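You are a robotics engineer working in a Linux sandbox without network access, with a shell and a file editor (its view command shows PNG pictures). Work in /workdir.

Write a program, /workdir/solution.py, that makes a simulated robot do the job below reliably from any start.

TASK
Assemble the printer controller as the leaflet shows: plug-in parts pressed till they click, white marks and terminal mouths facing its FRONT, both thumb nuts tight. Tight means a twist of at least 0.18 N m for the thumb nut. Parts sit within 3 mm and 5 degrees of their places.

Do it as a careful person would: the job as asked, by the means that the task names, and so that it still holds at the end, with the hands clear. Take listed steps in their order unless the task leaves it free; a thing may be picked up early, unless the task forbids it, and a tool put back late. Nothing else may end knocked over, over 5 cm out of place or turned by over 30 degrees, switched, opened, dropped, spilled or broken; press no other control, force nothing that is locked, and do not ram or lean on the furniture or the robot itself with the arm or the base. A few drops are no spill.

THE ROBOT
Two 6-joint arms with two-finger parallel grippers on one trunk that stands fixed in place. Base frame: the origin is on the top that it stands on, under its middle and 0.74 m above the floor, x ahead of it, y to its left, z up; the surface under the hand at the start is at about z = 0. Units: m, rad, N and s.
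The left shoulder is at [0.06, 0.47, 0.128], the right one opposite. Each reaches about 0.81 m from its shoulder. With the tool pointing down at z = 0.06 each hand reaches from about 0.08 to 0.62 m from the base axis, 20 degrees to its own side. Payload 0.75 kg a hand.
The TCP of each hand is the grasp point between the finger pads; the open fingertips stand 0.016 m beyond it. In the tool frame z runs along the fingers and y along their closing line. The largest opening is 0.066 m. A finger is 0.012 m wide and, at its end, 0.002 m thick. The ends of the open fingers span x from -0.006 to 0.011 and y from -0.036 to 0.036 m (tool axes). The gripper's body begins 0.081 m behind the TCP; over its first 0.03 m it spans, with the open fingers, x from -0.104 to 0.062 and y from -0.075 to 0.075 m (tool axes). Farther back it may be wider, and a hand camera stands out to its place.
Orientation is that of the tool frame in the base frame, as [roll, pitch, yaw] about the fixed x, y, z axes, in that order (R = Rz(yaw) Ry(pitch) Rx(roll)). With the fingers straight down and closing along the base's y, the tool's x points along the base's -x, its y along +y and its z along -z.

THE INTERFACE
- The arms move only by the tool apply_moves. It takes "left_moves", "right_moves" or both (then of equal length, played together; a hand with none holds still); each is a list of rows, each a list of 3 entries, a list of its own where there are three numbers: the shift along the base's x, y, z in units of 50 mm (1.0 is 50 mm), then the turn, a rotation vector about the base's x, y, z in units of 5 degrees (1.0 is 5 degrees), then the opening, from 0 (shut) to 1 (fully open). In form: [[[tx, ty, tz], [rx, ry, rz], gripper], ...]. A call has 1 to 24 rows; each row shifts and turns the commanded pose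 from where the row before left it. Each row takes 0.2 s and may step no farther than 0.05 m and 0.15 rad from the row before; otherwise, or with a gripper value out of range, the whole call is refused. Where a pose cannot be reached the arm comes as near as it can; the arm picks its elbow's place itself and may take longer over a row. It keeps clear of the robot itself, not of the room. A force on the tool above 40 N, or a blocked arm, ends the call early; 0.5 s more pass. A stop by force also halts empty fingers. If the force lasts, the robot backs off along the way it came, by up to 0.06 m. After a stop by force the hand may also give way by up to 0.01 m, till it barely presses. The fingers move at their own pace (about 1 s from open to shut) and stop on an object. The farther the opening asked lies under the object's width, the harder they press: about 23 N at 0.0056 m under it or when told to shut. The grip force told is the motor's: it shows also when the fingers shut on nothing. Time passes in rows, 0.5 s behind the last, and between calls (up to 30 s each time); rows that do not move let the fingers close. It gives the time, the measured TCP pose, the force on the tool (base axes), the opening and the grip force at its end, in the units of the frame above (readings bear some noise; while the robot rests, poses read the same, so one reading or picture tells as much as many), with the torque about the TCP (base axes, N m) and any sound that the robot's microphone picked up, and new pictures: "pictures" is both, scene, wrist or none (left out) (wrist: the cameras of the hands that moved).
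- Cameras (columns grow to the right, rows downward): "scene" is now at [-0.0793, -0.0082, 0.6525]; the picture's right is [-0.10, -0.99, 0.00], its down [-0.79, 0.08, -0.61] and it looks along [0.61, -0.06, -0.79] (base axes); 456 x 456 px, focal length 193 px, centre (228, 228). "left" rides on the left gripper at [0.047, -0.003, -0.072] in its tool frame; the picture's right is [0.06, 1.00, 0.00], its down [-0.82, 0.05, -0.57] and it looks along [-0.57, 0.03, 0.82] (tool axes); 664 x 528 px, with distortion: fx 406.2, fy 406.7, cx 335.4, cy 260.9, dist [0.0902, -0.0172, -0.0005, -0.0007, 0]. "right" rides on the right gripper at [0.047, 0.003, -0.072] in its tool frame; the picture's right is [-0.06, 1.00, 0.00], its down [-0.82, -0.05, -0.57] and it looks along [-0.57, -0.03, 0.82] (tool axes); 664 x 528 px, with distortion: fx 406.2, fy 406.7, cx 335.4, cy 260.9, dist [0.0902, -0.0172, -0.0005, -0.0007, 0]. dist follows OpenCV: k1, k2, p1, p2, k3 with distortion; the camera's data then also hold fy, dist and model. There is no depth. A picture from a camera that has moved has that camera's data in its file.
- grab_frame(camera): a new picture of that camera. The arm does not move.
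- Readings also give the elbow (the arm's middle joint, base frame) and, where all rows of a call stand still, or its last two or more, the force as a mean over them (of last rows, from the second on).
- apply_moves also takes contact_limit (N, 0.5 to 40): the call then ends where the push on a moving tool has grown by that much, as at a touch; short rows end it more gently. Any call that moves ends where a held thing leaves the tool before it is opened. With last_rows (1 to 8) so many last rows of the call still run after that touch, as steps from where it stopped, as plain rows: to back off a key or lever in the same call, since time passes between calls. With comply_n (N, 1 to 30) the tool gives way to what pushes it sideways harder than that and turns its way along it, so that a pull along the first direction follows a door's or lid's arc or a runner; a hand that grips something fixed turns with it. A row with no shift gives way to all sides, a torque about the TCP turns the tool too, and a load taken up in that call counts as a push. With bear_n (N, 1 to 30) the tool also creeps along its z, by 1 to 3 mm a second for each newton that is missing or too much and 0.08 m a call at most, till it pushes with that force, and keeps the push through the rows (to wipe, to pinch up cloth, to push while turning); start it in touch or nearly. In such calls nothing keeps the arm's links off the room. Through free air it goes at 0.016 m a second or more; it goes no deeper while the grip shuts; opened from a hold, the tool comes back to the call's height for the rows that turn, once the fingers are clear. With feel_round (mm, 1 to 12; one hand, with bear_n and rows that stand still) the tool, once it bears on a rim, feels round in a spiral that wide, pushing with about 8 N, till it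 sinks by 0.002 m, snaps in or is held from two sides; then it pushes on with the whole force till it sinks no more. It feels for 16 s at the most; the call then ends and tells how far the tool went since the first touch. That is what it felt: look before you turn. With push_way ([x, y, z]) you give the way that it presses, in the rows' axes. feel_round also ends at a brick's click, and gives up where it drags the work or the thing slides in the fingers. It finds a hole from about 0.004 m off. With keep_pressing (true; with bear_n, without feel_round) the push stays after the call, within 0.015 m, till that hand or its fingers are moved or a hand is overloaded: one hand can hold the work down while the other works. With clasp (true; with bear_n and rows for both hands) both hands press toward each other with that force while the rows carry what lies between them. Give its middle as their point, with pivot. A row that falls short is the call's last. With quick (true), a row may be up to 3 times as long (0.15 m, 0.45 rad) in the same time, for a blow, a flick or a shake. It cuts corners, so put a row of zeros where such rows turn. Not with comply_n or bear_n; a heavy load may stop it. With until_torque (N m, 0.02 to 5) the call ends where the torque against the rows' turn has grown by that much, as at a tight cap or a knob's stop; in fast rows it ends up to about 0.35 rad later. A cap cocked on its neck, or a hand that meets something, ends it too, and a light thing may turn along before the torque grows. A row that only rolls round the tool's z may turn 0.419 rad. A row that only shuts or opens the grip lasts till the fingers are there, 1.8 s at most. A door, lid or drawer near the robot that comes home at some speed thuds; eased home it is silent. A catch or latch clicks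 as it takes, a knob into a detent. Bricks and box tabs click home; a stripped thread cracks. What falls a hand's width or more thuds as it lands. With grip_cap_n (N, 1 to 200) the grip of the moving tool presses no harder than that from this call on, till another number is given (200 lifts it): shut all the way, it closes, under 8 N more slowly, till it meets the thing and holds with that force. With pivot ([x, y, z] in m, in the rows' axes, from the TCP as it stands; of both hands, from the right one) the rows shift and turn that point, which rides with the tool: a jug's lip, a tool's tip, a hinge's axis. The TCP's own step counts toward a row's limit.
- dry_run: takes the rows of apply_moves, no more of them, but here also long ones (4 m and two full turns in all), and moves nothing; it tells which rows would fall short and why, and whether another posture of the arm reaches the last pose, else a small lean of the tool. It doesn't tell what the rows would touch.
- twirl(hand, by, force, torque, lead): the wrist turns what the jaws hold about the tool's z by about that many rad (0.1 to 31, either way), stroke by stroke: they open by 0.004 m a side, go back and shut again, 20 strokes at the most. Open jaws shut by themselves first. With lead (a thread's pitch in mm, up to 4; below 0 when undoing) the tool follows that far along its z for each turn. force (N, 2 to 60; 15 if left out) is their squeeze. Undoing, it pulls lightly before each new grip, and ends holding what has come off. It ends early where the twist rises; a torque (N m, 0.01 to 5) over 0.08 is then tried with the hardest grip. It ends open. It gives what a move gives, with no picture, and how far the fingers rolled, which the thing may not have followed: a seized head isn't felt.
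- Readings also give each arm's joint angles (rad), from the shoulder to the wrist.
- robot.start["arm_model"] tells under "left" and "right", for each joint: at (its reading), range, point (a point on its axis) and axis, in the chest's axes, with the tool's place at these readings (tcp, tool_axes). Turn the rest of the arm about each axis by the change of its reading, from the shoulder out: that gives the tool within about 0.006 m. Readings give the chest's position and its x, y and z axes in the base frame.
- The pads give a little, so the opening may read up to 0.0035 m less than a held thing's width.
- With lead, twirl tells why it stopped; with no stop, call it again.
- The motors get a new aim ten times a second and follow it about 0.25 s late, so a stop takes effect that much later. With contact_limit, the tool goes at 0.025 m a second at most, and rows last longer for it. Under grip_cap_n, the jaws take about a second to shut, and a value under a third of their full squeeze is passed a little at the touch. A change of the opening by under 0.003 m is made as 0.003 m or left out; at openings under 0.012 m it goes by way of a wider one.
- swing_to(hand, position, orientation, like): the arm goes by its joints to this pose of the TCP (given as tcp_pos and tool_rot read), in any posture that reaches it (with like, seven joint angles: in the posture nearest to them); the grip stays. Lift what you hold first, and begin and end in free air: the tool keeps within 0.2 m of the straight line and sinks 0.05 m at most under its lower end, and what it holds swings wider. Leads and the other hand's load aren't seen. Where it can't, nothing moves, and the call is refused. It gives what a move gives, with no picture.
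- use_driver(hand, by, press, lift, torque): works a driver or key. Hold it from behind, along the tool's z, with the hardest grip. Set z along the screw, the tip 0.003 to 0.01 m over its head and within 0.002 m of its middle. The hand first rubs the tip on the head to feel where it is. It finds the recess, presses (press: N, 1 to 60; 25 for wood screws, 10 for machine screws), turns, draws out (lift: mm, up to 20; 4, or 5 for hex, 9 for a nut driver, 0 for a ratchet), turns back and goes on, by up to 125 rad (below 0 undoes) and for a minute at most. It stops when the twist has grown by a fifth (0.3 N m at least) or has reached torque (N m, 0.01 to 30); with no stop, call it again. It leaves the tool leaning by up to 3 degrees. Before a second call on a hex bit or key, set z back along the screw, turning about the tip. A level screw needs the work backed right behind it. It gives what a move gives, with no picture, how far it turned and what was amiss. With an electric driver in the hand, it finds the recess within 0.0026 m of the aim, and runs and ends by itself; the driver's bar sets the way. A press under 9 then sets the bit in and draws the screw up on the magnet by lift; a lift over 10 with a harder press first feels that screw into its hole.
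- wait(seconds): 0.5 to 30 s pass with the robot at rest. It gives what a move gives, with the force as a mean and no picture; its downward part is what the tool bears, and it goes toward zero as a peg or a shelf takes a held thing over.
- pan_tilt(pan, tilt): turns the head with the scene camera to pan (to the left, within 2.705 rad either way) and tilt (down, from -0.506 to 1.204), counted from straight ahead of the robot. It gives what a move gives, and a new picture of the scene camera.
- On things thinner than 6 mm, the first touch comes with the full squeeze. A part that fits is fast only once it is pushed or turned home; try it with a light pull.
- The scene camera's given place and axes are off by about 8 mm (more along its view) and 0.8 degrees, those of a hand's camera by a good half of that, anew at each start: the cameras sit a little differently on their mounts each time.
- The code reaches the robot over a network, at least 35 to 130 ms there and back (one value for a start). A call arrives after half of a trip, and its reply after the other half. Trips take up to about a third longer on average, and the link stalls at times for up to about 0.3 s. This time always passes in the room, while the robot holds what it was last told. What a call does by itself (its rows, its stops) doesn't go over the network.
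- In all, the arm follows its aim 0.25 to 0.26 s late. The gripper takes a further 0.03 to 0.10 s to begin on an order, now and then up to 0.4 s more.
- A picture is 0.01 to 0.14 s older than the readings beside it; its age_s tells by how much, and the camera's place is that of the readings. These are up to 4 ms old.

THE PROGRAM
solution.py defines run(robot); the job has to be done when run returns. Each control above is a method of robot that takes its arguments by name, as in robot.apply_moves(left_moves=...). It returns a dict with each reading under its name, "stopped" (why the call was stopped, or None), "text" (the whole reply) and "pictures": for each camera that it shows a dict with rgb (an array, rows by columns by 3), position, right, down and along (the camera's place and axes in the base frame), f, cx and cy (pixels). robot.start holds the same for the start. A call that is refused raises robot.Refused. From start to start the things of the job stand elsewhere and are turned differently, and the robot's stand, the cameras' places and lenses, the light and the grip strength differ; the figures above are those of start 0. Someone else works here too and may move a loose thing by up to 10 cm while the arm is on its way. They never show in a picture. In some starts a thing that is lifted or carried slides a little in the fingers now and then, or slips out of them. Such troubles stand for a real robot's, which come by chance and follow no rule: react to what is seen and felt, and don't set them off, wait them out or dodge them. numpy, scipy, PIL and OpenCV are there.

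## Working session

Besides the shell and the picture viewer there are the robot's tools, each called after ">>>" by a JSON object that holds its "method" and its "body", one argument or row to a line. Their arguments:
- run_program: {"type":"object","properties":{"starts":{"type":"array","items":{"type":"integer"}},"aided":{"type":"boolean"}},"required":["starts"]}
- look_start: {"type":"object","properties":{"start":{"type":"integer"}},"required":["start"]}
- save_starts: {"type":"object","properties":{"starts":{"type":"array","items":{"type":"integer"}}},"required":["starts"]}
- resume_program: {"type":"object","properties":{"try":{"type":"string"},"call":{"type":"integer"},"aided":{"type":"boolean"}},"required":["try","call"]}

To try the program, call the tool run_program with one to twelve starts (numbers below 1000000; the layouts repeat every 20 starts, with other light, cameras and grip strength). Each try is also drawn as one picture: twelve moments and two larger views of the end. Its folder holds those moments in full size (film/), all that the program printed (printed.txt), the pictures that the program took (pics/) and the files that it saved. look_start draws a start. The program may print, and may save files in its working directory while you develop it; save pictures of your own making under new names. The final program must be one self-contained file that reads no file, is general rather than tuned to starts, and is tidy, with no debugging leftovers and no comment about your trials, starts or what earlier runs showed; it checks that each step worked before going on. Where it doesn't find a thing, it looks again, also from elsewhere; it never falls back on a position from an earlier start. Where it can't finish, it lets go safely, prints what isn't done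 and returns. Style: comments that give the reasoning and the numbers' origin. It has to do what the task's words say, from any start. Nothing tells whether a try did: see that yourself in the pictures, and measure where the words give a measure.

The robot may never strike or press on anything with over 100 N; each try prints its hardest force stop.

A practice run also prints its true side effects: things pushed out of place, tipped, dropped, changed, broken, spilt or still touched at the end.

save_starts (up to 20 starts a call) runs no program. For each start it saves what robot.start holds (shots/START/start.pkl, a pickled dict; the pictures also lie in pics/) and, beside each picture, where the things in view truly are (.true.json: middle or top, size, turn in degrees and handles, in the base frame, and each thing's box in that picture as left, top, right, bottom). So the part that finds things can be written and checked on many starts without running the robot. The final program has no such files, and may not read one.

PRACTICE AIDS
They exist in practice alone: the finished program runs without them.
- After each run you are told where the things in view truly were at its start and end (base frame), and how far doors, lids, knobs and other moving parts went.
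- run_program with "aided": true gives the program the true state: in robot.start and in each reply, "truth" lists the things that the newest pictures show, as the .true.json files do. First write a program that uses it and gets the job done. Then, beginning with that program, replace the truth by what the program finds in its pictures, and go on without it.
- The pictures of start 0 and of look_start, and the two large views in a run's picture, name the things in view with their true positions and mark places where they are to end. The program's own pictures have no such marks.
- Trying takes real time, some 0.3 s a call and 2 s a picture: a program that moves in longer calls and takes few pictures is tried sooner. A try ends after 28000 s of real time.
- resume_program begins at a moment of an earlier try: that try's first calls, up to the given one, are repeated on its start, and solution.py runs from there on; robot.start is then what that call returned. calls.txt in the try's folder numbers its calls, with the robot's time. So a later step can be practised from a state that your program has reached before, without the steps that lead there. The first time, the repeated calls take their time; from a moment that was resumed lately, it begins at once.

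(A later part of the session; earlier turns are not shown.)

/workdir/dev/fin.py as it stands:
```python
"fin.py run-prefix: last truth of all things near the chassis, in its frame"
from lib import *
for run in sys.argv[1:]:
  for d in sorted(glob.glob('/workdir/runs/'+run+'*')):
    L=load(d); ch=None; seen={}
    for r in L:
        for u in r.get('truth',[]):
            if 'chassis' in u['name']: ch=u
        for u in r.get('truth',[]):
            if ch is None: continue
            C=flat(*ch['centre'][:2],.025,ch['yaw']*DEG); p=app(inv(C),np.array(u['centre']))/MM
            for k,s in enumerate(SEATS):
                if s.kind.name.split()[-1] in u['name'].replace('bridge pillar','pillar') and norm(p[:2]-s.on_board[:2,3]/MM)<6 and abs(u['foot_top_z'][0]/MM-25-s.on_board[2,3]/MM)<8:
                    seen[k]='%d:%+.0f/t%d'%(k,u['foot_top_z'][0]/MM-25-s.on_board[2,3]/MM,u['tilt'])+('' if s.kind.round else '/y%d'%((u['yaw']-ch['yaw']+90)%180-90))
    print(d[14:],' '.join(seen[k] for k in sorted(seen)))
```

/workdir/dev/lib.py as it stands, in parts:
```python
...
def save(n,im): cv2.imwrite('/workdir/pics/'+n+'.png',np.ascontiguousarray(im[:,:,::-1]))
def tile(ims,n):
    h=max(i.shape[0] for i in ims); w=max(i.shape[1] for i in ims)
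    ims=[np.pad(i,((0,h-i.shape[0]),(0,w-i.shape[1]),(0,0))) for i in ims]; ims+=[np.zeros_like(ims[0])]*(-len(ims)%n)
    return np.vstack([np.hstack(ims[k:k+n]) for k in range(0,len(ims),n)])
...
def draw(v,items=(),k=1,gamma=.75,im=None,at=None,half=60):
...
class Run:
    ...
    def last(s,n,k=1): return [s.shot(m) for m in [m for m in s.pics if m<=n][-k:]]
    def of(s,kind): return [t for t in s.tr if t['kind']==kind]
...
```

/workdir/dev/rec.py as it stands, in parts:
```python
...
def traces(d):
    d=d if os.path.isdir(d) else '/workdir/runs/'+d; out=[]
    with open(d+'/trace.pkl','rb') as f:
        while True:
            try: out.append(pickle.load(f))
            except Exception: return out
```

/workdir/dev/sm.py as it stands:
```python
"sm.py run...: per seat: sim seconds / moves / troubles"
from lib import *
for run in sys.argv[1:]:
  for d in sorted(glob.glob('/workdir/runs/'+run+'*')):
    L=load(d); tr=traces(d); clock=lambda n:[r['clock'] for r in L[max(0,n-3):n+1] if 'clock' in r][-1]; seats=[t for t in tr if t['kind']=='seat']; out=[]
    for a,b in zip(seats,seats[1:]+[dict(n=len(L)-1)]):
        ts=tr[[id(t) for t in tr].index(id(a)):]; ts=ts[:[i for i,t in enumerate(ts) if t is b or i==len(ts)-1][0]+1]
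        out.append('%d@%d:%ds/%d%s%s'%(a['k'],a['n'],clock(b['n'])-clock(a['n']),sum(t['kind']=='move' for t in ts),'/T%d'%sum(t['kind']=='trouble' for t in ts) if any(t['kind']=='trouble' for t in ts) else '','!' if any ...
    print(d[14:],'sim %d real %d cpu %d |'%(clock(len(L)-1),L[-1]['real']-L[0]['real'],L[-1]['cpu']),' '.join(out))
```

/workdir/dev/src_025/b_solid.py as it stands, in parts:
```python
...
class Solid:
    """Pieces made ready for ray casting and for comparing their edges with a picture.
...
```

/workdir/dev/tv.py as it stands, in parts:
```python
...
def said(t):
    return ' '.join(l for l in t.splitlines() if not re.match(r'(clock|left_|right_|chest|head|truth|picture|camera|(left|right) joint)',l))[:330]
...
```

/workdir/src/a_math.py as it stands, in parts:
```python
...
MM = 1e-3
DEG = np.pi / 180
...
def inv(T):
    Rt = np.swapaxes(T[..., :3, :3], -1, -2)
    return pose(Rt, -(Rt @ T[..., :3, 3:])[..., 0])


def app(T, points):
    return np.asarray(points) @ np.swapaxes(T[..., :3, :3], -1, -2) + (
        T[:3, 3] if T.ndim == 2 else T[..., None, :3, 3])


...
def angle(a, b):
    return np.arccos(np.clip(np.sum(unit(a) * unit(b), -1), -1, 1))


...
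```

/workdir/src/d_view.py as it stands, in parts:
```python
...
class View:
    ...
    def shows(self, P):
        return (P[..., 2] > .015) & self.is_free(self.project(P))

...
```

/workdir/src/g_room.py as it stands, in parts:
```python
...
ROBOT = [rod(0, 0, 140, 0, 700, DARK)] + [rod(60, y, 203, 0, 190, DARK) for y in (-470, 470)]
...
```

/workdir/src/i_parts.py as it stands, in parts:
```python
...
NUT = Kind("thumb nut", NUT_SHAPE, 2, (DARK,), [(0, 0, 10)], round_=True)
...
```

>>> {"method": "run_program", "body": {
  "starts": [2,5,6,8,10,12,13,16,17,18],
  "aided": true
}}

```text
start 2: the program ran to its end; ended at 2167 s after 1061 calls; force stops 0; side effects: none; picture: runs/028_start2/film.png
truly, at the start (base frame, m): controller chassis middle [0.348, 0.018, 0.042], turned -90.0 degrees; main board middle [0.282, 0.268, 0.031], turned -90.0 degrees; bridge pillar middle [0.47, 0.044, 0.026], turned -100.0 degrees; bridge pillar middle [0.393, -0.191, 0.026], turned 137.0 degrees; fan bridge middle [0.429, 0.267, 0.027], turned -90.0 degrees; motor driver middle [0.325, -0.114, 0.02], turned 80.0 degrees; motor driver middle [0.462, -0.029, 0.02], turned 141.0 degrees; motor driver middle [0.346, -0.292, 0.02], turned -77.0 degrees; motor driver middle [0.491, -0.323, 0.02], turned 12.0 degrees; motor driver middle [0.298, -0.382, 0.01], turned -109.0 degrees; network module middle [0.307, -0.157, 0.021], turned -90.0 degrees; flat fuse middle [0.404, -0.268, 0.012], turned 4.0 degrees; terminal block middle [0.206, -0.118, 0.016], turned -30.0 degrees; terminal block middle [0.244, -0.379, 0.007], turned 126.0 degrees; terminal block middle [0.212, -0.219, 0.016], turned -172.0 degrees; terminal block middle [0.163, -0.211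, 0.007], turned -97.0 degrees
truly, at the end (base frame, m): controller chassis middle [0.347, 0.018, 0.042], turned -92.0 degrees; main board middle [0.347, 0.018, 0.035], turned -92.0 degrees; bridge pillar middle [0.471, 0.046, 0.026], turned -100.0 degrees; fan bridge middle [0.43, 0.269, 0.027], turned -90.0 degrees; motor driver middle [0.388, -0.011, 0.037], turned -93.0 degrees; motor driver middle [0.391, 0.07, 0.037], turned -92.0 degrees; motor driver middle [0.389, 0.016, 0.037], turned -92.0 degrees; motor driver middle [0.39, 0.043, 0.037], turned -92.0 degrees; motor driver middle [0.387, -0.038, 0.037], turned -92.0 degrees; network module middle [0.347, 0.084, 0.035], turned -93.0 degrees; terminal block middle [0.305, 0.073, 0.037], turned -92.0 degrees; thumb nut middle [0.443, -0.246, 0.017], turned -90.0 degrees; thumb nut middle [0.443, -0.306, 0.017], turned -90.0 degrees
blue fuse: the chassis is not where it was

start 5: the program ran to its end; ended at 2502 s after 967 calls; force stops 0; side effects: control fuse1 is still touched; picture: runs/028_start5/film.png
truly, at the start (base frame, m): controller chassis middle [0.345, 0.0, 0.042], turned -90.0 degrees; main board middle [0.278, 0.25, 0.031], turned -90.0 degrees; bridge pillar middle [0.507, -0.104, 0.007], turned 89.0 degrees; fan bridge middle [0.425, 0.25, 0.027], turned -90.0 degrees; motor driver middle [0.311, -0.199, 0.021], turned 57.0 degrees; motor driver middle [0.297, -0.399, 0.01], turned 16.0 degrees; motor driver middle [0.413, -0.369, 0.02], turned 141.0 degrees; motor driver middle [0.353, -0.364, 0.02], turned -105.0 degrees; network module middle [0.327, -0.156, 0.019], turned 83.0 degrees; flat fuse middle [0.505, -0.29, 0.003], turned 65.0 degrees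; terminal block middle [0.068, -0.138, 0.007], turned 143.0 degrees; terminal block middle [0.096, -0.299, 0.007], turned -128.0 degrees; terminal block middle [0.197, -0.287, 0.016], turned -89.0 degrees; terminal block middle [0.2, -0.358, 0.016], turned 31.0 degrees; thumb nut middle [0.44, -0.265, 0.017], turned -90.0 degrees; thumb nut middle [0.44, -0.325, 0.017], turned -90.0 degrees
truly, at the end (base frame, m): controller chassis middle [0.345, 0.0, 0.042], turned -90.0 degrees; main board middle [0.345, -0.001, 0.035], turned -90.0 degrees; fan bridge middle [0.385, 0.0, 0.067], turned -90.0 degrees; motor driver middle [0.311, -0.199, 0.021], turned 57.0 degrees; motor driver middle [0.297, -0.399, 0.01], turned 16.0 degrees; motor driver middle [0.413, -0.369, 0.02], turned 141.0 degrees; motor driver middle [0.353, -0.364, 0.02], turned -105.0 degrees; network module middle [0.327, -0.155, 0.019], turned 82.0 degrees; flat fuse middle [0.226, -0.098, 0.081], turned 166.0 degrees; terminal block middle [0.068, -0.138, 0.007], turned 143.0 degrees; terminal block middle [0.096, -0.299, 0.007], turned -128.0 degrees; terminal block middle [0.197, -0.287, 0.016], turned -89.0 degrees; terminal block middle [0.2, -0.358, 0.016], turned 31.0 degrees; thumb nut middle [0.44, -0.265, 0.017], turned -90.0 degrees; thumb nut middle [0.44, -0.325, 0.017], turned -90.0 degrees; controller kit board middle [0.34, 0.0, 0.01], turned -90.0 degrees
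thumb nut: the right arm was stopped: out of reach
thumb nut: the right arm was stopped: out of reach
thumb nut: the right arm was stopped: out of reach
thumb nut: the right arm was stopped: out of reach
thumb nut: the right arm was stopped: out of reach
thumb nut: the right arm was stopped: out of reach
thumb nut: the right arm was stopped: out of reach
thumb nut: the right arm was stopped: out of reach
thumb nut: the right arm was stopped: out of reach
thumb nut: the right arm was stopped: out of reach
thumb nut: the right arm was stopped: out of reach
thumb nut: the right arm was stopped: out of reach
thumb nut: the right arm was stopped: out of reach
thumb nut: the right arm was stopped: out of reach
thumb nut: the right arm was stopped: out of reach
16 too long
thumb nut: the right arm was stopped: out of reach
thumb nut: the right arm was stopped: out of reach
thumb nut: the right arm was stopped: out of reach
thumb nut: the right arm was stopped: out of reach
thumb nut: the right arm was stopped: out of reach
thumb nut: no clear way for the right arm
thumb nut: the right arm was stopped: out of reach
thumb nut: the right arm was stopped: out of reach
thumb nut: the right arm was stopped: out of reach
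thumb nut: the right arm was stopped: out of reach
thumb nut: the right arm was stopped: out of reach
thumb nut: the right arm was stopped: out of reach
thumb nut: the right arm was stopped: out of reach
thumb nut: the right arm was stopped: out of reach
thumb nut: the right arm was stopped: out of reach
thumb nut: the right arm was stopped: out of reach
17 too long
red fuse: the right arm was stopped: out of reach
blue fuse: the blue fuse is not where it was
capped

start 6: the program ran to its end; ended at 2253 s after 1129 calls; force stops 0; side effects: none; picture: runs/028_start6/film.png
truly, at the start (base frame, m): controller chassis middle [0.345, 0.0, 0.042], turned -90.0 degrees; main board middle [0.278, 0.25, 0.031], turned -90.0 degrees; bridge pillar middle [0.479, 0.113, 0.026], turned -99.0 degrees; bridge pillar middle [0.342, -0.13, 0.026], turned 153.0 degrees; fan bridge middle [0.425, 0.25, 0.027], turned -90.0 degrees; motor driver middle [0.478, -0.189, 0.02], turned -155.0 degrees; motor driver middle [0.458, -0.012, 0.02], turned -126.0 degrees; motor driver middle [0.521, -0.27, 0.01], turned 156.0 degrees; motor driver middle [0.394, -0.319, 0.02], turned -118.0 degrees; motor driver middle [0.374, -0.367, 0.02], turned 56.0 degrees; network module middle [0.482, -0.101, 0.018], turned 165.0 degrees; flat fuse middle [0.292, -0.382, 0.006], turned -108.0 degrees; flat fuse middle [0.332, -0.224, 0.012], turned -36.0 degrees; terminal block middle [0.108, -0.118, 0.007], turned 92.0 degrees; terminal block middle [0.066, -0.272, 0.007], turned 0.0 degrees; terminal block middle [0.203, -0.385, 0.007], turned -58.0 degrees
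truly, at the end (base frame, m): controller chassis middle [0.34, -0.002, 0.042], turned -91.0 degrees; main board middle [0.34, -0.002, 0.035], turned -91.0 degrees; bridge pillar middle [0.342, -0.129, 0.026], turned 153.0 degrees; fan bridge middle [0.425, 0.251, 0.027], turned -90.0 degrees; motor driver middle [0.382, 0.051, 0.037], turned -91.0 degrees; motor driver middle [0.381, -0.057, 0.037], turned -91.0 degrees; motor driver middle [0.381, -0.03, 0.037], turned -91.0 degrees; network module middle [0.338, 0.064, 0.036], turned -92.0 degrees; flat fuse middle [0.337, -0.048, 0.036], turned 89.0 degrees; flat fuse middle [0.337, -0.076, 0.036], turned -91.0 degrees; terminal block middle [0.296, 0.017, 0.037], turned -91.0 degrees; terminal block middle [0.295, -0.019, 0.037], turned -91.0 degrees; terminal block middle [0.295, -0.055, 0.037], turned -90.0 degrees; terminal block middle [0.296, 0.053, 0.037], turned -91.0 degrees; thumb nut middle [0.454, -0.247, 0.017], turned -120.0 degrees; thumb nut middle [0.44, -0.324, 0.017], turned -90.0 degrees
terminal block: the terminal block is not where it was

start 8: the program ran to its end; ended at 2501 s after 974 calls; force stops 0; side effects: none; picture: runs/028_start8/film.png
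truly, at the start (base frame, m): controller chassis middle [0.345, 0.05, 0.042], turned -90.0 degrees; main board middle [0.278, 0.3, 0.031], turned -90.0 degrees; bridge pillar middle [0.478, 0.065, 0.026], turned 85.0 degrees; bridge pillar middle [0.33, -0.135, 0.026], turned 7.0 degrees; fan bridge middle [0.425, 0.3, 0.027], turned -90.0 degrees; motor driver middle [0.44, -0.125, 0.02], turned -22.0 degrees; motor driver middle [0.344, -0.093, 0.02], turned -177.0 degrees; motor driver middle [0.305, -0.174, 0.02], turned -44.0 degrees; motor driver middle [0.331, -0.266, 0.02], turned -14.0 degrees; motor driver middle [0.518, -0.226, 0.01], turned -25.0 degrees; network module middle [0.449, -0.065, 0.018], turned -145.0 degrees; flat fuse middle [0.29, -0.34, 0.003], turned -110.0 degrees; flat fuse middle [0.483, -0.285, 0.012], turned -84.0 degrees; terminal block middle [0.11, -0.036, 0.007], turned 3.0 degrees; terminal block middle [0.203, -0.283, 0.016], turned 0.0 degrees; terminal block middle [0.181, -0.204, 0.011], turned -127.0 degrees
truly, at the end (base frame, m): controller chassis middle [0.346, 0.049, 0.042], turned -90.0 degrees; main board middle [0.346, 0.049, 0.035], turned -90.0 degrees; bridge pillar middle [0.385, -0.034, 0.042], turned 156.0 degrees; fan bridge middle [0.386, 0.05, 0.067], turned -90.0 degrees; motor driver middle [0.44, -0.125, 0.02], turned -22.0 degrees; motor driver middle [0.344, -0.093, 0.02], turned -177.0 degrees; motor driver middle [0.305, -0.174, 0.02], turned -44.0 degrees; motor driver middle [0.331, -0.266, 0.02], turned -14.0 degrees; motor driver middle [0.518, -0.226, 0.01], turned -25.0 degrees; network module middle [0.449, -0.065, 0.018], turned -145.0 degrees; flat fuse middle [0.344, 0.003, 0.036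], turned -90.0 degrees; flat fuse middle [0.222, -0.002, 0.012], turned 15.0 degrees; terminal block middle [0.11, -0.036, 0.007], turned 3.0 degrees; terminal block middle [0.203, -0.283, 0.016], turned 0.0 degrees; terminal block middle [0.18, -0.204, 0.011], turned -129.0 degrees; terminal block middle [0.064, -0.231, 0.007], turned -168.0 degrees
thumb nut: the right arm was stopped: out of reach
thumb nut: the right arm was stopped: out of reach
thumb nut: the right arm was stopped: out of reach
thumb nut: the right arm was stopped: out of reach
thumb nut: the right arm was stopped: out of reach
thumb nut: the right arm was stopped: out of reach
thumb nut: no clear way for the right arm
thumb nut: the right arm was stopped: out of reach
thumb nut: the right arm was stopped: out of reach
thumb nut: the right arm was stopped: out of reach
thumb nut: the right arm was stopped: out of reach
thumb nut: the right arm was stopped: out of reach
thumb nut: the right arm was stopped: out of reach
thumb nut: the right arm was stopped: out of reach
thumb nut: the right arm was stopped: out of reach
thumb nut: the right arm was stopped: out of reach
thumb nut: the right arm was stopped: out of reach
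16 too long
thumb nut: no clear way for the right arm
thumb nut: the right arm was stopped: out of reach
thumb nut: the right arm was stopped: out of reach
thumb nut: the right arm was stopped: out of reach
thumb nut: the right arm was stopped: out of reach
thumb nut: the right arm was stopped: out of reach
thumb nut: no clear way for the right arm
thumb nut: the right arm was stopped: out of reach
thumb nut: no clear way for the right arm
thumb nut: the right arm was stopped: out of reach
thumb nut: the right arm was stopped: out of reach
thumb nut: the right arm was stopped: out of reach
thumb nut: the right arm was stopped: out of reach
thumb nut: the right arm was stopped: out of reach
thumb nut: the right arm was stopped: out of reach
thumb nut: the right arm was stopped: out of reach
thumb nut: the right arm was stopped: out of reach
thumb nut: the right arm was stopped: out of reach
17 too long
capped

start 10: the program ran to its end; ended at 2502 s after 940 calls; force stops 0; side effects: control fuse0 is still touched; picture: runs/028_start10/film.png
truly, at the start (base frame, m): controller chassis middle [0.345, 0.0, 0.042], turned -90.0 degrees; main board middle [0.278, 0.25, 0.031], turned -90.0 degrees; bridge pillar middle [0.506, 0.091, 0.016], turned -98.0 degrees; bridge pillar middle [0.295, -0.195, 0.026], turned 105.0 degrees; fan bridge middle [0.425, 0.25, 0.027], turned -90.0 degrees; motor driver middle [0.321, -0.152, 0.021], turned -169.0 degrees; motor driver middle [0.454, -0.159, 0.022], turned -116.0 degrees; motor driver middle [0.294, -0.343, 0.02], turned -21.0 degrees; motor driver middle [0.347, -0.326, 0.021], turned 0.0 degrees; motor driver middle [0.476, -0.369, 0.02], turned 20.0 degrees; network module middle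 [0.476, -0.218, 0.018], turned -178.0 degrees; flat fuse middle [0.367, -0.371, 0.012], turned -88.0 degrees; terminal block middle [0.251, -0.131, 0.016], turned 69.0 degrees; terminal block middle [0.217, -0.356, 0.016], turned -107.0 degrees; terminal block middle [0.149, -0.246, 0.007], turned -137.0 degrees; terminal block middle [0.204, -0.299, 0.016], turned 66.0 degrees
truly, at the end (base frame, m): controller chassis middle [0.345, 0.0, 0.042], turned -90.0 degrees; main board middle [0.345, 0.0, 0.035], turned -90.0 degrees; bridge pillar middle [0.386, 0.084, 0.042], turned 103.0 degrees; fan bridge middle [0.386, -0.001, 0.067], turned -90.0 degrees; motor driver middle [0.321, -0.152, 0.021], turned -170.0 degrees; motor driver middle [0.454, -0.159, 0.022], turned -116.0 degrees; motor driver middle [0.347, -0.326, 0.021], turned 0.0 degrees; motor driver middle [0.476, -0.369, 0.02], turned 20.0 degrees; network module middle [0.476, -0.218, 0.018], turned -178.0 degrees; flat fuse middle [0.15, -0.171, 0.009], turned 157.0 degrees; terminal block middle [0.149, -0.246, 0.007], turned -137.0 degrees; terminal block middle [0.205, -0.299, 0.016], turned 66.0 degrees; thumb nut middle [0.44, -0.273, 0.017], turned -33.0 degrees; thumb nut middle [0.44, -0.325, 0.017], turned -90.0 degrees; controller kit board middle [0.34, 0.0, 0.01], turned -90.0 degrees
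thumb nut: the right arm was stopped: out of reach
thumb nut: the right arm was stopped: out of reach
thumb nut: the right arm was stopped: out of reach
thumb nut: the right arm was stopped: out of reach
thumb nut: the right arm was stopped: out of reach
thumb nut: the right arm was stopped: out of reach
thumb nut: the right arm was stopped: out of reach
thumb nut: the right arm was stopped: out of reach
thumb nut: the right arm was stopped: out of reach
thumb nut: the right arm was stopped: out of reach
thumb nut: the right arm was stopped: out of reach
thumb nut: the right arm was stopped: out of reach
thumb nut: the right arm was stopped: out of reach
thumb nut: the right arm was stopped: out of reach
thumb nut: the right arm was stopped: out of reach
thumb nut: the right arm was stopped: out of reach
16 too long
thumb nut: the right arm was stopped: out of reach
thumb nut: the right arm was stopped: out of reach
thumb nut: the right arm was stopped: out of reach
thumb nut: the right arm was stopped: out of reach
thumb nut: the right arm was stopped: out of reach
thumb nut: the right arm was stopped: out of reach
thumb nut: the right arm was stopped: out of reach
thumb nut: the right arm was stopped: out of reach
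thumb nut: the right arm was stopped: out of reach
thumb nut: the right arm was stopped: out of reach
thumb nut: the right arm was stopped: out of reach
thumb nut: the right arm was stopped: out of reach
thumb nut: the right arm was stopped: out of reach
thumb nut: the right arm was stopped: out of reach
thumb nut: the right arm was stopped: out of reach
thumb nut: the right arm was stopped: out of reach
thumb nut: the right arm was stopped: out of reach
thumb nut: the right arm was stopped: out of reach
17 too long
capped

start 12: the program ran to its end; ended at 2504 s after 1166 calls; force stops 0; side effects: none; picture: runs/028_start12/film.png
truly, at the start (base frame, m): controller chassis middle [0.295, 0.0, 0.042], turned -90.0 degrees; main board middle [0.228, 0.25, 0.031], turned -90.0 degrees; bridge pillar middle [0.428, -0.168, 0.026], turned -72.0 degrees; bridge pillar middle [0.321, -0.136, 0.026], turned 137.0 degrees; fan bridge middle [0.375, 0.25, 0.027], turned -90.0 degrees; motor driver middle [0.423, -0.118, 0.02], turned -157.0 degrees; motor driver middle [0.396, -0.044, 0.02], turned -98.0 degrees; motor driver middle [0.433, -0.33, 0.02], turned -19.0 degrees; motor driver middle [0.239, -0.147, 0.02], turned 163.0 degrees; motor driver middle [0.416, -0.385, 0.011], turned -19.0 degrees; network module middle [0.412, -0.006, 0.018], turned 99.0 degrees; flat fuse middle [0.29, -0.324, 0.012], turned -23.0 degrees; flat fuse middle [0.338, -0.368, 0.012], turned -105.0 degrees; terminal block middle [0.069, -0.124, 0.007], turned 9.0 degrees; terminal block middle [0.151, -0.384, 0.007], turned 131.0 degrees; terminal block middle [-0.013, -0.291, 0.007], turned -116.0 degrees
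truly, at the end (base frame, m): controller chassis middle [0.295, 0.003, 0.042], turned -90.0 degrees; main board middle [0.296, 0.003, 0.035], turned -90.0 degrees; bridge pillar middle [0.428, -0.167, 0.026], turned -72.0 degrees; bridge pillar middle [0.321, -0.135, 0.026], turned 137.0 degrees; fan bridge middle [0.375, 0.251, 0.027], turned -90.0 degrees; motor driver middle [0.338, 0.031, 0.037], turned -91.0 degrees; motor driver middle [0.338, -0.05, 0.037], turned -91.0 degrees; motor driver middle [0.338, 0.003, 0.037], turned -91.0 degrees; motor driver middle [0.338, -0.024, 0.037], turned -90.0 degrees; motor driver middle [0.338, 0.057, 0.037], turned -91.0 degrees; network module middle [0.294, 0.069, 0.035], turned -89.0 degrees; flat fuse middle [0.294, -0.043, 0.036], turned 89.0 degrees; flat fuse middle [0.294, -0.071, 0.036], turned -90.0 degrees; terminal block middle [0.252, -0.015, 0.037], turned -90.0 degrees; terminal block middle [0.151, -0.384, 0.007], turned 131.0 degrees; terminal block middle [0.252, 0.021, 0.037], turned -90.0 degrees
red fuse: the red fuse is not where it was
terminal block: there is no way to take the terminal block
terminal block: there is no way to take the terminal block
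terminal block: there is no way to take the terminal block
terminal block: there is no way to take the terminal block
terminal block: there is no way to take the terminal block
terminal block: there is no way to take the terminal block
terminal block: there is no way to take the terminal block
terminal block: there is no way to take the terminal block
capped

start 13: the program ran to its end; ended at 2500 s after 938 calls; force stops 0; side effects: none; picture: runs/028_start13/film.png
truly, at the start (base frame, m): controller chassis middle [0.358, -0.008, 0.042], turned 79.0 degrees; main board middle [0.228, 0.25, 0.031], turned -90.0 degrees; bridge pillar middle [0.39, -0.16, 0.026], turned -90.0 degrees; bridge pillar middle [0.398, -0.205, 0.026], turned -36.0 degrees; fan bridge middle [0.375, 0.25, 0.027], turned -90.0 degrees; motor driver middle [0.355, -0.162, 0.02], turned -88.0 degrees; motor driver middle [0.425, -0.162, 0.02], turned 169.0 degrees; motor driver middle [0.278, -0.316, 0.02], turned -109.0 degrees; motor driver middle [0.32, -0.293, 0.022], turned -90.0 degrees; motor driver middle [0.391, -0.368, 0.02], turned 161.0 degrees; network module middle [0.278, -0.172, 0.019], turned 1.0 degrees; flat fuse middle [0.353, -0.383, 0.003], turned 58.0 degrees; flat fuse middle [0.244, -0.367, 0.012], turned -97.0 degrees; terminal block middle [0.146, -0.157, 0.016], turned 89.0 degrees; terminal block middle [0.177, -0.336, 0.016], turned -137.0 degrees; terminal block middle [0.092, -0.215, 0.007], turned 159.0 degrees
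truly, at the end (base frame, m): controller chassis middle [0.357, -0.01, 0.042], turned 79.0 degrees; main board middle [0.356, -0.01, 0.035], turned 79.0 degrees; bridge pillar middle [0.301, -0.085, 0.042], turned 109.0 degrees; fan bridge middle [0.318, -0.003, 0.067], turned 79.0 degrees; motor driver middle [0.278, -0.316, 0.02], turned -110.0 degrees; network module middle [0.278, -0.173, 0.019], turned 0.0 degrees; flat fuse middle [0.232, 0.008, 0.012], turned 5.0 degrees; flat fuse middle [0.244, -0.367, 0.012], turned -97.0 degrees; terminal block middle [0.146, -0.157, 0.016], turned 89.0 degrees; terminal block middle [0.177, -0.336, 0.016], turned -138.0 degrees; terminal block middle [0.092, -0.215, 0.007], turned 159.0 degrees; terminal block middle [0.019, -0.324, 0.007], turned 171.0 degrees; controller kit board middle [0.29, 0.0, 0.01], turned -90.0 degrees; controller leaflet middle [0.568, -0.027, 0.133], turned -89.0 degrees
thumb nut: the right arm was stopped: out of reach
thumb nut: the right arm was stopped: out of reach
thumb nut: the right arm was stopped: out of reach
thumb nut: the right arm was stopped: out of reach
thumb nut: the right arm was stopped: out of reach
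thumb nut: the right arm was stopped: out of reach
thumb nut: the right arm was stopped: out of reach
thumb nut: the right arm was stopped: out of reach
thumb nut: the right arm was stopped: out of reach
thumb nut: the right arm was stopped: out of reach
thumb nut: the right arm was stopped: out of reach
thumb nut: the right arm was stopped: out of reach
thumb nut: the right arm was stopped: out of reach
thumb nut: the right arm was stopped: out of reach
thumb nut: the right arm was stopped: out of reach
thumb nut: the right arm was stopped: out of reach
16 too long
thumb nut: the right arm was stopped: out of reach
thumb nut: the right arm was stopped: out of reach
thumb nut: the right arm was stopped: out of reach
thumb nut: the right arm was stopped: out of reach
thumb nut: the right arm was stopped: out of reach
thumb nut: the right arm was stopped: out of reach
thumb nut: the right arm was stopped: out of reach
thumb nut: the right arm was stopped: out of reach
thumb nut: the right arm was stopped: out of reach
thumb nut: the right arm was stopped: out of reach
thumb nut: the right arm was stopped: out of reach
thumb nut: the right arm was stopped: out of reach
thumb nut: the right arm was stopped: out of reach
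thumb nut: the right arm was stopped: out of reach
thumb nut: the right arm was stopped: out of reach
thumb nut: the right arm was stopped: out of reach
thumb nut: the right arm was stopped: out of reach
17 too long
capped

start 16: the program ran to its end; ended at 2502 s after 990 calls; force stops 0; side effects: control fuse0 is still touched; picture: runs/028_start16/film.png
truly, at the start (base frame, m): controller chassis middle [0.345, 0.0, 0.042], turned -90.0 degrees; main board middle [0.278, 0.25, 0.031], turned -90.0 degrees; bridge pillar middle [0.478, -0.095, 0.026], turned 142.0 degrees; bridge pillar middle [0.507, -0.009, 0.013], turned -49.0 degrees; fan bridge middle [0.425, 0.25, 0.027], turned -90.0 degrees; motor driver middle [0.467, 0.042, 0.02], turned 75.0 degrees; motor driver middle [0.337, -0.181, 0.02], turned 20.0 degrees; motor driver middle [0.316, -0.275, 0.02], turned 111.0 degrees; motor driver middle [0.505, -0.28, 0.013], turned -74.0 degrees; motor driver middle [0.37, -0.339, 0.022], turned -90.0 degrees; network module middle [0.477, -0.159, 0.018], turned 52.0 degrees; flat fuse middle [0.321, -0.381, 0.003], turned -161.0 degrees; terminal block middle [0.199, -0.194, 0.016], turned -179.0 degrees; terminal block middle [0.247, -0.389, 0.007], turned 161.0 degrees; terminal block middle [0.239, -0.339, 0.016], turned 138.0 degrees; terminal block middle [0.178, -0.325, 0.011], turned -147.0 degrees
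truly, at the end (base frame, m): controller chassis middle [0.345, 0.0, 0.042], turned -90.0 degrees; main board middle [0.345, 0.0, 0.035], turned -90.0 degrees; fan bridge middle [0.385, -0.001, 0.067], turned 90.0 degrees; motor driver middle [0.337, -0.181, 0.02], turned 20.0 degrees; motor driver middle [0.316, -0.275, 0.02], turned 111.0 degrees; motor driver middle [0.505, -0.28, 0.013], turned -74.0 degrees; motor driver middle [0.37, -0.339, 0.022], turned -90.0 degrees; network module middle [0.477, -0.159, 0.018], turned 52.0 degrees; flat fuse middle [0.284, 0.129, 0.086], turned -69.0 degrees; flat fuse middle [0.293, -0.23, 0.012], turned -161.0 degrees; terminal block middle [0.199, -0.194, 0.016], turned -179.0 degrees; terminal block middle [0.247, -0.389, 0.007], turned 161.0 degrees; terminal block middle [0.239, -0.339, 0.016], turned 138.0 degrees; terminal block middle [0.178, -0.325, 0.011], turned -147.0 degrees; thumb nut middle [0.44, -0.265, 0.017], turned -90.0 degrees; thumb nut middle [0.441, -0.384, 0.013], turned -3.0 degrees
fan bridge: the fan bridge does not go in
thumb nut: the right arm was stopped: out of reach
thumb nut: the right arm was stopped: out of reach
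thumb nut: the right arm was stopped: out of reach
thumb nut: the right arm was stopped: out of reach
thumb nut: the right arm was stopped: out of reach
thumb nut: the right arm was stopped: out of reach
thumb nut: the right arm was stopped: out of reach
thumb nut: the right arm was stopped: out of reach
thumb nut: the right arm was stopped: out of reach
thumb nut: the right arm was stopped: out of reach
thumb nut: the right arm was stopped: out of reach
thumb nut: the right arm was stopped: out of reach
thumb nut: the right arm was stopped: out of reach
thumb nut: the right arm was stopped: out of reach
thumb nut: the right arm was stopped: out of reach
thumb nut: the right arm was stopped: out of reach
16 too long
thumb nut: the right arm was stopped: out of reach
thumb nut: the right arm was stopped: out of reach
thumb nut: the right arm was stopped: out of reach
thumb nut: the right arm was stopped: out of reach
thumb nut: the right arm was stopped: out of reach
thumb nut: the right arm was stopped: out of reach
thumb nut: the right arm was stopped: out of reach
thumb nut: the right arm was stopped: out of reach
thumb nut: the right arm was stopped: out of reach
thumb nut: the right arm was stopped: out of reach
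thumb nut: the right arm was stopped: out of reach
thumb nut: no clear way for the right arm
thumb nut: the right arm was stopped: out of reach
thumb nut: the right arm was stopped: out of reach
thumb nut: the right arm was stopped: out of reach
thumb nut: the right arm was stopped: out of reach
thumb nut: the right arm was stopped: out of reach
thumb nut: the right arm was stopped: out of reach
thumb nut: no clear way for the right arm
thumb nut: the right arm was stopped: out of reach
17 the thumb nut could not be seated
capped

start 17: the program ran to its end; ended at 2219 s after 1106 calls; force stops 0; side effects: none; picture: runs/028_start17/film.png
truly, at the start (base frame, m): controller chassis middle [0.345, 0.0, 0.042], turned -90.0 degrees; main board middle [0.278, 0.25, 0.031], turned -90.0 degrees; bridge pillar middle [0.347, -0.138, 0.026], turned 83.0 degrees; bridge pillar middle [0.425, -0.145, 0.026], turned 64.0 degrees; fan bridge middle [0.425, 0.25, 0.027], turned -90.0 degrees; motor driver middle [0.478, -0.122, 0.02], turned 133.0 degrees; motor driver middle [0.459, -0.023, 0.02], turned 84.0 degrees; motor driver middle [0.326, -0.256, 0.02], turned 177.0 degrees; motor driver middle [0.489, -0.367, 0.02], turned -102.0 degrees; motor driver middle [0.294, -0.358, 0.02], turned -32.0 degrees; network module middle [0.468, 0.045, 0.018], turned 118.0 degrees; flat fuse middle [0.349, -0.378, 0.007], turned -90.0 degrees; terminal block middle [0.118, -0.116, 0.007], turned -6.0 degrees; terminal block middle [0.177, -0.34, 0.009], turned 43.0 degrees; terminal block middle [0.19, -0.257, 0.016], turned 10.0 degrees; terminal block middle [0.226, -0.388, 0.007], turned -152.0 degrees
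truly, at the end (base frame, m): controller chassis middle [0.347, 0.001, 0.042], turned -90.0 degrees; main board middle [0.347, 0.002, 0.035], turned -90.0 degrees; bridge pillar middle [0.348, -0.137, 0.026], turned 83.0 degrees; fan bridge middle [0.426, 0.251, 0.027], turned -90.0 degrees; motor driver middle [0.389, -0.025, 0.037], turned -89.0 degrees; motor driver middle [0.389, 0.002, 0.037], turned -90.0 degrees; motor driver middle [0.389, 0.029, 0.037], turned -90.0 degrees; motor driver middle [0.389, -0.052, 0.037], turned -90.0 degrees; motor driver middle [0.389, 0.056, 0.037], turned -91.0 degrees; network module middle [0.345, 0.068, 0.036], turned -89.0 degrees; flat fuse middle [0.345, -0.044, 0.036], turned -92.0 degrees; flat fuse middle [0.345, -0.072, 0.036], turned -91.0 degrees; terminal block middle [0.303, -0.016, 0.037], turned -90.0 degrees; thumb nut middle [0.441, -0.264, 0.017], turned -90.0 degrees; thumb nut middle [0.441, -0.324, 0.017], turned -90.0 degrees
blue fuse: there is no way to take the blue fuse

start 18: the program ran to its end; ended at 2500 s after 958 calls; force stops 0; side effects: none; picture: runs/028_start18/film.png
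truly, at the start (base frame, m): controller chassis middle [0.345, 0.0, 0.042], turned -90.0 degrees; main board middle [0.278, 0.25, 0.031], turned -90.0 degrees; bridge pillar middle [0.464, 0.029, 0.026], turned -133.0 degrees; fan bridge middle [0.425, 0.25, 0.027], turned -90.0 degrees; motor driver middle [0.37, -0.201, 0.022], turned -90.0 degrees; motor driver middle [0.37, -0.247, 0.022], turned -90.0 degrees; motor driver middle [0.331, -0.317, 0.02], turned -77.0 degrees; motor driver middle [0.512, -0.269, 0.013], turned -117.0 degrees; network module middle [0.305, -0.175, 0.021], turned -90.0 degrees; flat fuse middle [0.363, -0.387, 0.003], turned -17.0 degrees; flat fuse middle [0.465, -0.326, 0.012], turned 112.0 degrees; terminal block middle [0.103, -0.279, 0.007], turned -175.0 degrees; terminal block middle [0.16, -0.268, 0.007], turned -5.0 degrees; thumb nut middle [0.44, -0.265, 0.017], turned -90.0 degrees; thumb nut middle [0.459, -0.377, 0.012], turned 156.0 degrees; controller kit board middle [0.34, 0.0, 0.01], turned -90.0 degrees
truly, at the end (base frame, m): controller chassis middle [0.345, 0.001, 0.042], turned -90.0 degrees; main board middle [0.345, 0.0, 0.035], turned -90.0 degrees; fan bridge middle [0.385, 0.0, 0.067], turned -90.0 degrees; motor driver middle [0.315, -0.212, 0.02], turned -105.0 degrees; motor driver middle [0.37, -0.201, 0.022], turned -90.0 degrees; motor driver middle [0.37, -0.247, 0.022], turned -90.0 degrees; motor driver middle [0.331, -0.317, 0.02], turned -77.0 degrees; network module middle [0.305, -0.175, 0.021], turned -90.0 degrees; flat fuse middle [0.218, -0.054, 0.012], turned -1.0 degrees; terminal block middle [0.206, -0.184, 0.016], turned 118.0 degrees; terminal block middle [0.103, -0.279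, 0.007], turned -175.0 degrees; terminal block middle [0.244, -0.287, 0.016], turned 58.0 degrees; terminal block middle [0.16, -0.268, 0.007], turned -5.0 degrees; thumb nut middle [0.44, -0.265, 0.017], turned -90.0 degrees; thumb nut middle [0.459, -0.377, 0.012], turned 152.0 degrees; controller kit board middle [0.34, 0.0, 0.01], turned -90.0 degrees
thumb nut: the right arm was stopped: out of reach
thumb nut: the right arm was stopped: out of reach
thumb nut: the right arm was stopped: out of reach
thumb nut: the right arm was stopped: out of reach
thumb nut: the right arm was stopped: out of reach
thumb nut: the right arm was stopped: out of reach
thumb nut: the right arm was stopped: out of reach
thumb nut: the right arm was stopped: out of reach
thumb nut: the right arm was stopped: out of reach
thumb nut: the right arm was stopped: out of reach
thumb nut: the right arm was stopped: out of reach
thumb nut: the right arm was stopped: out of reach
thumb nut: the right arm was stopped: out of reach
thumb nut: the right arm was stopped: out of reach
thumb nut: the right arm was stopped: out of reach
thumb nut: the right arm was stopped: out of reach
thumb nut: the right arm was stopped: out of reach
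thumb nut: no clear way for the right arm
16 too long
thumb nut: the right arm was stopped: out of reach
thumb nut: the right arm was stopped: out of reach
thumb nut: the right arm was stopped: out of reach
thumb nut: the right arm was stopped: out of reach
thumb nut: the right arm was stopped: out of reach
thumb nut: the right arm was stopped: out of reach
thumb nut: the right arm was stopped: out of reach
thumb nut: no clear way for the right arm
thumb nut: the right arm was stopped: out of reach
thumb nut: the right arm was stopped: out of reach
thumb nut: the right arm was stopped: out of reach
thumb nut: the right arm was stopped: out of reach
thumb nut: the right arm was stopped: out of reach
thumb nut: the right arm was stopped: out of reach
thumb nut: the right arm was stopped: out of reach
thumb nut: the right arm was stopped: out of reach
thumb nut: the right arm was stopped: out of reach
17 too long
red fuse: the red fuse is not where it was
red fuse: the red fuse is not in its seat
capped
```

```bash
cd /workdir/dev; python sm.py 028 | cut -c1-330; python fin.py 028; sort -k2 -n /tmp/mon.txt | awk '$1>"01:05"&&$1<"04:00"' | tail -2; python - <<'E'
from lib import *
from tv import said
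tr=traces('028_start5'); k=[t for t in tr if t['kind']=='seat' and t['k']==16][0]['n']; c=0
for t in tr:
    if t['n']>=k and t['kind']=='send' and 'out of reach' in t['reply']:
        print(t['n'],t['q'].round(2),t['aim'].round(2),said(t['reply'])[:220]); c+=1
        if c>4: break
E
```

```text
028_start10 sim 2502 real 2642 cpu 170 | 0@99:75s/1 13@141:99s/1 14@192:155s/2 15@272:81s/1 16@322:631s/0/T17! 17@491:639s/0/T19! 6@665:558s/10/T1
028_start12 sim 2503 real 3756 cpu 200 | 0@102:83s/1 1@151:112s/1 2@205:95s/1 3@261:93s/1 4@309:95s/1 5@366:92s/1 6@408:281s/4/T1 7@543:154s/2 8@623:183s/1 9@702:217s/3 10@817:146s/2 11@896:154s/2 12@972:507s/0/T9
028_start13 sim 2500 real 2659 cpu 165 | 0@97:97s/1 13@147:99s/1 14@199:94s/1 15@255:87s/1 16@303:661s/0/T17! 17@488:618s/0/T18! 6@655:583s/10/T1
028_start16 sim 2501 real 2687 cpu 169 | 0@103:73s/1 13@148:90s/1 14@196:149s/2 15@270:238s/2/T1 16@415:619s/0/T17! 17@588:612s/0/T21! 6@761:445s/8/T1
028_start17 sim 2218 real 3375 cpu 137 | 0@98:86s/1 1@146:95s/1 2@197:100s/1 3@237:137s/2 4@313:101s/1 5@362:89s/1 6@415:136s/2 7@501:258s/3/T1 8@628:115s/1 9@677:214s/3 10@784:203s/3 11@891:202s/3 12@1001:210s/3
028_start18 sim 2500 real 2878 cpu 196 | 0@94:80s/1 13@139:84s/1 14@190:104s/1 15@248:80s/1 16@299:619s/0/T19! 17@477:641s/0/T18! 6@660:331s/4/T2 7@817:311s/2/T1
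028_start2 sim 2167 real 3510 cpu 149 | 0@101:86s/1 1@152:158s/2 2@240:110s/1 3@308:82s/1 4@349:94s/1 5@387:153s/2 6@457:117s/2 7@520:335s/4/T1 8@674:83s/1 9@713:139s/2 10@781:179s/2 11@874:150s/2 12@950:210s/3
028_start5 sim 2502 real 2707 cpu 184 | 0@100:77s/1 13@147:95s/1 14@192:160s/2 15@274:80s/1 16@324:619s/0/T16! 17@508:653s/0/T17! 6@704:229s/3/T1 7@805:337s/6/T2
028_start6 sim 2253 real 3585 cpu 139 | 0@99:89s/1 1@154:99s/1 2@200:94s/1 3@252:106s/1 4@306:95s/1 5@359:215s/3 6@457:198s/3 7@552:130s/2 8@621:161s/1 9@705:196s/3 10@808:153s/2 11@891:194s/3 12@1005:264s/4/T1
028_start8 sim 2500 real 2877 cpu 192 | 0@98:86s/1 13@151:92s/1 14@200:98s/1 15@256:81s/1 16@311:630s/0/T18! 17@491:620s/0/T19! 6@673:529s/9 7@932:94s/2/T1
028_start10 0:-2/t0/y0 13:+0/t0 14:+0/t0 15:-0/t0/y0
028_start12 0:-2/t0/y0 1:-0/t0/y-1 2:-0/t0/y-1 3:-0/t1/y-1 4:-0/t1/y0 5:-0/t0/y-1 6:-0/t0/y-1 7:-0/t0/y0 8:-0/t0/y1 9:+0/t0/y0 10:+0/t0/y0 11:+0/t0/y0
028_start13 0:-2/t0/y0 13:+0/t0 14:+0/t0 15:-0/t0/y0
028_start16 0:-2/t0/y0 13:+0/t0 14:+0/t0 15:-0/t0/y0
028_start17 0:-2/t0/y0 1:-0/t0/y-1 2:-0/t2/y0 3:-0/t1/y0 4:-0/t1/y1 5:-0/t0/y0 6:-0/t2/y-2 7:-0/t0/y-1 8:-0/t2/y1 9:+0/t0/y0 10:+0/t0/y0 11:+0/t0/y0 12:+0/t0/y0
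028_start18 0:-2/t0/y0 6:-0/t4/y1 13:+0/t0 14:+0/t0 15:-0/t0/y0
028_start2 0:-2/t0/y0 1:-0/t0/y0 2:-0/t0/y0 3:-0/t0/y0 4:-0/t2/y-1 5:-0/t0/y0 6:-0/t0/y1 7:-0/t0/y-1 8:-0/t1/y-1 9:+0/t0/y0 10:+0/t0/y0 11:+0/t0/y0 12:+0/t0/y0
028_start5 0:-2/t0/y0 6:-0/t0/y2 13:+0/t0 14:+0/t180 15:-0/t0/y0
028_start6 0:-2/t0/y0 1:-0/t0/y0 2:+0/t1/y0 3:-0/t0/y0 4:-0/t0/y0 5:+0/t0/y0 6:-0/t0/y0 7:-0/t0/y0 8:-0/t2/y-1 9:+0/t0/y0 10:+0/t0/y0 11:+0/t0/y0 12:+0/t0/y1
028_start8 0:-2/t0/y0 6:-0/t0/y0 13:+0/t0 14:+0/t0 15:-0/t0/y0
01:14:37 2586 1400 3.92 344 341 336
01:13:37 2588 1398 1.42 337 328 325
329 [ 2.97 -0.34  2.31 -0.07  1.42 -2.61] [ 2.91 -0.32  2.38 -0.02  1.38 -2.62] right hand out of reach, approached as far as the arm can: row 12 (row 12: the arm would meet the robot's body; short by 0.004 m and 0.017 rad)
331 [ 2.2  -0.52  0.85 -0.15  1.72 -0.8 ] [ 1.23  0.56  0.95 -0.22  1.65  0.53] right hand out of reach, approached as far as the arm can: row 13 (row 13: the arm can't take that pose from this posture; short by 0.01 m and 0.122 rad)
338 [ 2.54 -0.18  2.32  0.13  1.54 -0.49] [ 2.54 -0.11  2.36  0.13  1.48 -0.47] right hand out of reach, approached as far as the arm can: row 18 (row 18: the arm would meet the robot's body; short by 0.016 m and 0.052 rad)
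347 [ 2.63 -0.14  2.21  0.12  1.59  0.73] [ 2.65 -0.1   2.28  0.14  1.58  0.67] right hand out of reach, approached as far as the arm can: row 17 (row 17: the arm would meet the robot's body; short by 0.028 m and 0.105 rad)
356 [ 2.33 -0.14  2.3   0.21  1.52 -0.36] [ 2.33 -0.12  2.37  0.21  1.53 -0.32] right hand out of reach, approached as far as the arm can: row 17 (row 17: the arm would meet the robot's body; short by 0.028 m and 0.105 rad)
```

```bash
cd /workdir/dev; python - <<'E'
from lib import *
for d in sorted(glob.glob('/workdir/runs/028*')):
    tr=traces(d); s=[t for t in tr if t['kind']=='stock'][0]
    print(d[14:],'; '.join('%s %.0f,%.0f,%.0f t%.0f w%.2f a%.2f'%(p[0][:4],*p[1][:3,3]/MM,angle(p[1][:3,2],Z)/DEG,*p[2:4]) for p in s['parts'] if p[0][:4] in('thum','pill')), len(s['parts']))
R=Run('028_start5'); s=R.of('stock')[0]; T=[p[1] for p in s['parts'] if p[0][:4]=='thum' and p[1][0,3]<.2][0]
ims=[]
for sh in R.last(s['n'],s['shots']):
    P=app(inv(sh.T),T[:3,3])
    if sh.shows(P): ims.append(cv2.resize(draw(sh,[(NUT.solid,T),(Solid(ROBOT[1:2],4),np.eye(4))],k=1,gamma=.5),None,fx=.9,fy=.9))
save('a',tile(ims[:4],2))
E
```

```text
028_start10 pill 519,94,25 t124 w0.55 a0.85; pill 294,-192,9 t0 w0.53 a0.91 14
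028_start12 pill 436,-160,8 t0 w1.03 a0.91; pill 328,-130,9 t0 w0.84 a0.79 14
028_start13 pill 398,-202,10 t0 w0.84 a0.89; pill 390,-157,9 t0 w0.60 a0.74 14
028_start16 pill 475,-96,9 t0 w0.69 a0.83; pill 489,-10,7 t63 w0.85 a0.75 14
028_start17 pill 421,-146,9 t0 w0.83 a0.86; pill 343,-138,9 t0 w0.78 a0.83 14
028_start18 pill 465,36,9 t0 w0.99 a0.90; pill 483,-161,43 t179 w0.72 a0.85 14
028_start2 pill 478,39,9 t0 w1.10 a0.91; pill 399,-195,9 t0 w0.80 a0.91 14
028_start5 pill 454,-2,9 t0 w0.73 a0.79; pill 491,-103,8 t90 w0.66 a0.63 14
028_start6 pill 342,-125,9 t0 w0.67 a0.87; pill 477,128,4 t0 w0.47 a0.59 14
028_start8 pill 330,-132,10 t0 w0.78 a0.82; pill 476,69,9 t0 w0.85 a0.84 14Traceback (most recent call last):
  File "<stdin>", line 5, in <module>
IndexError: list index out of range
```

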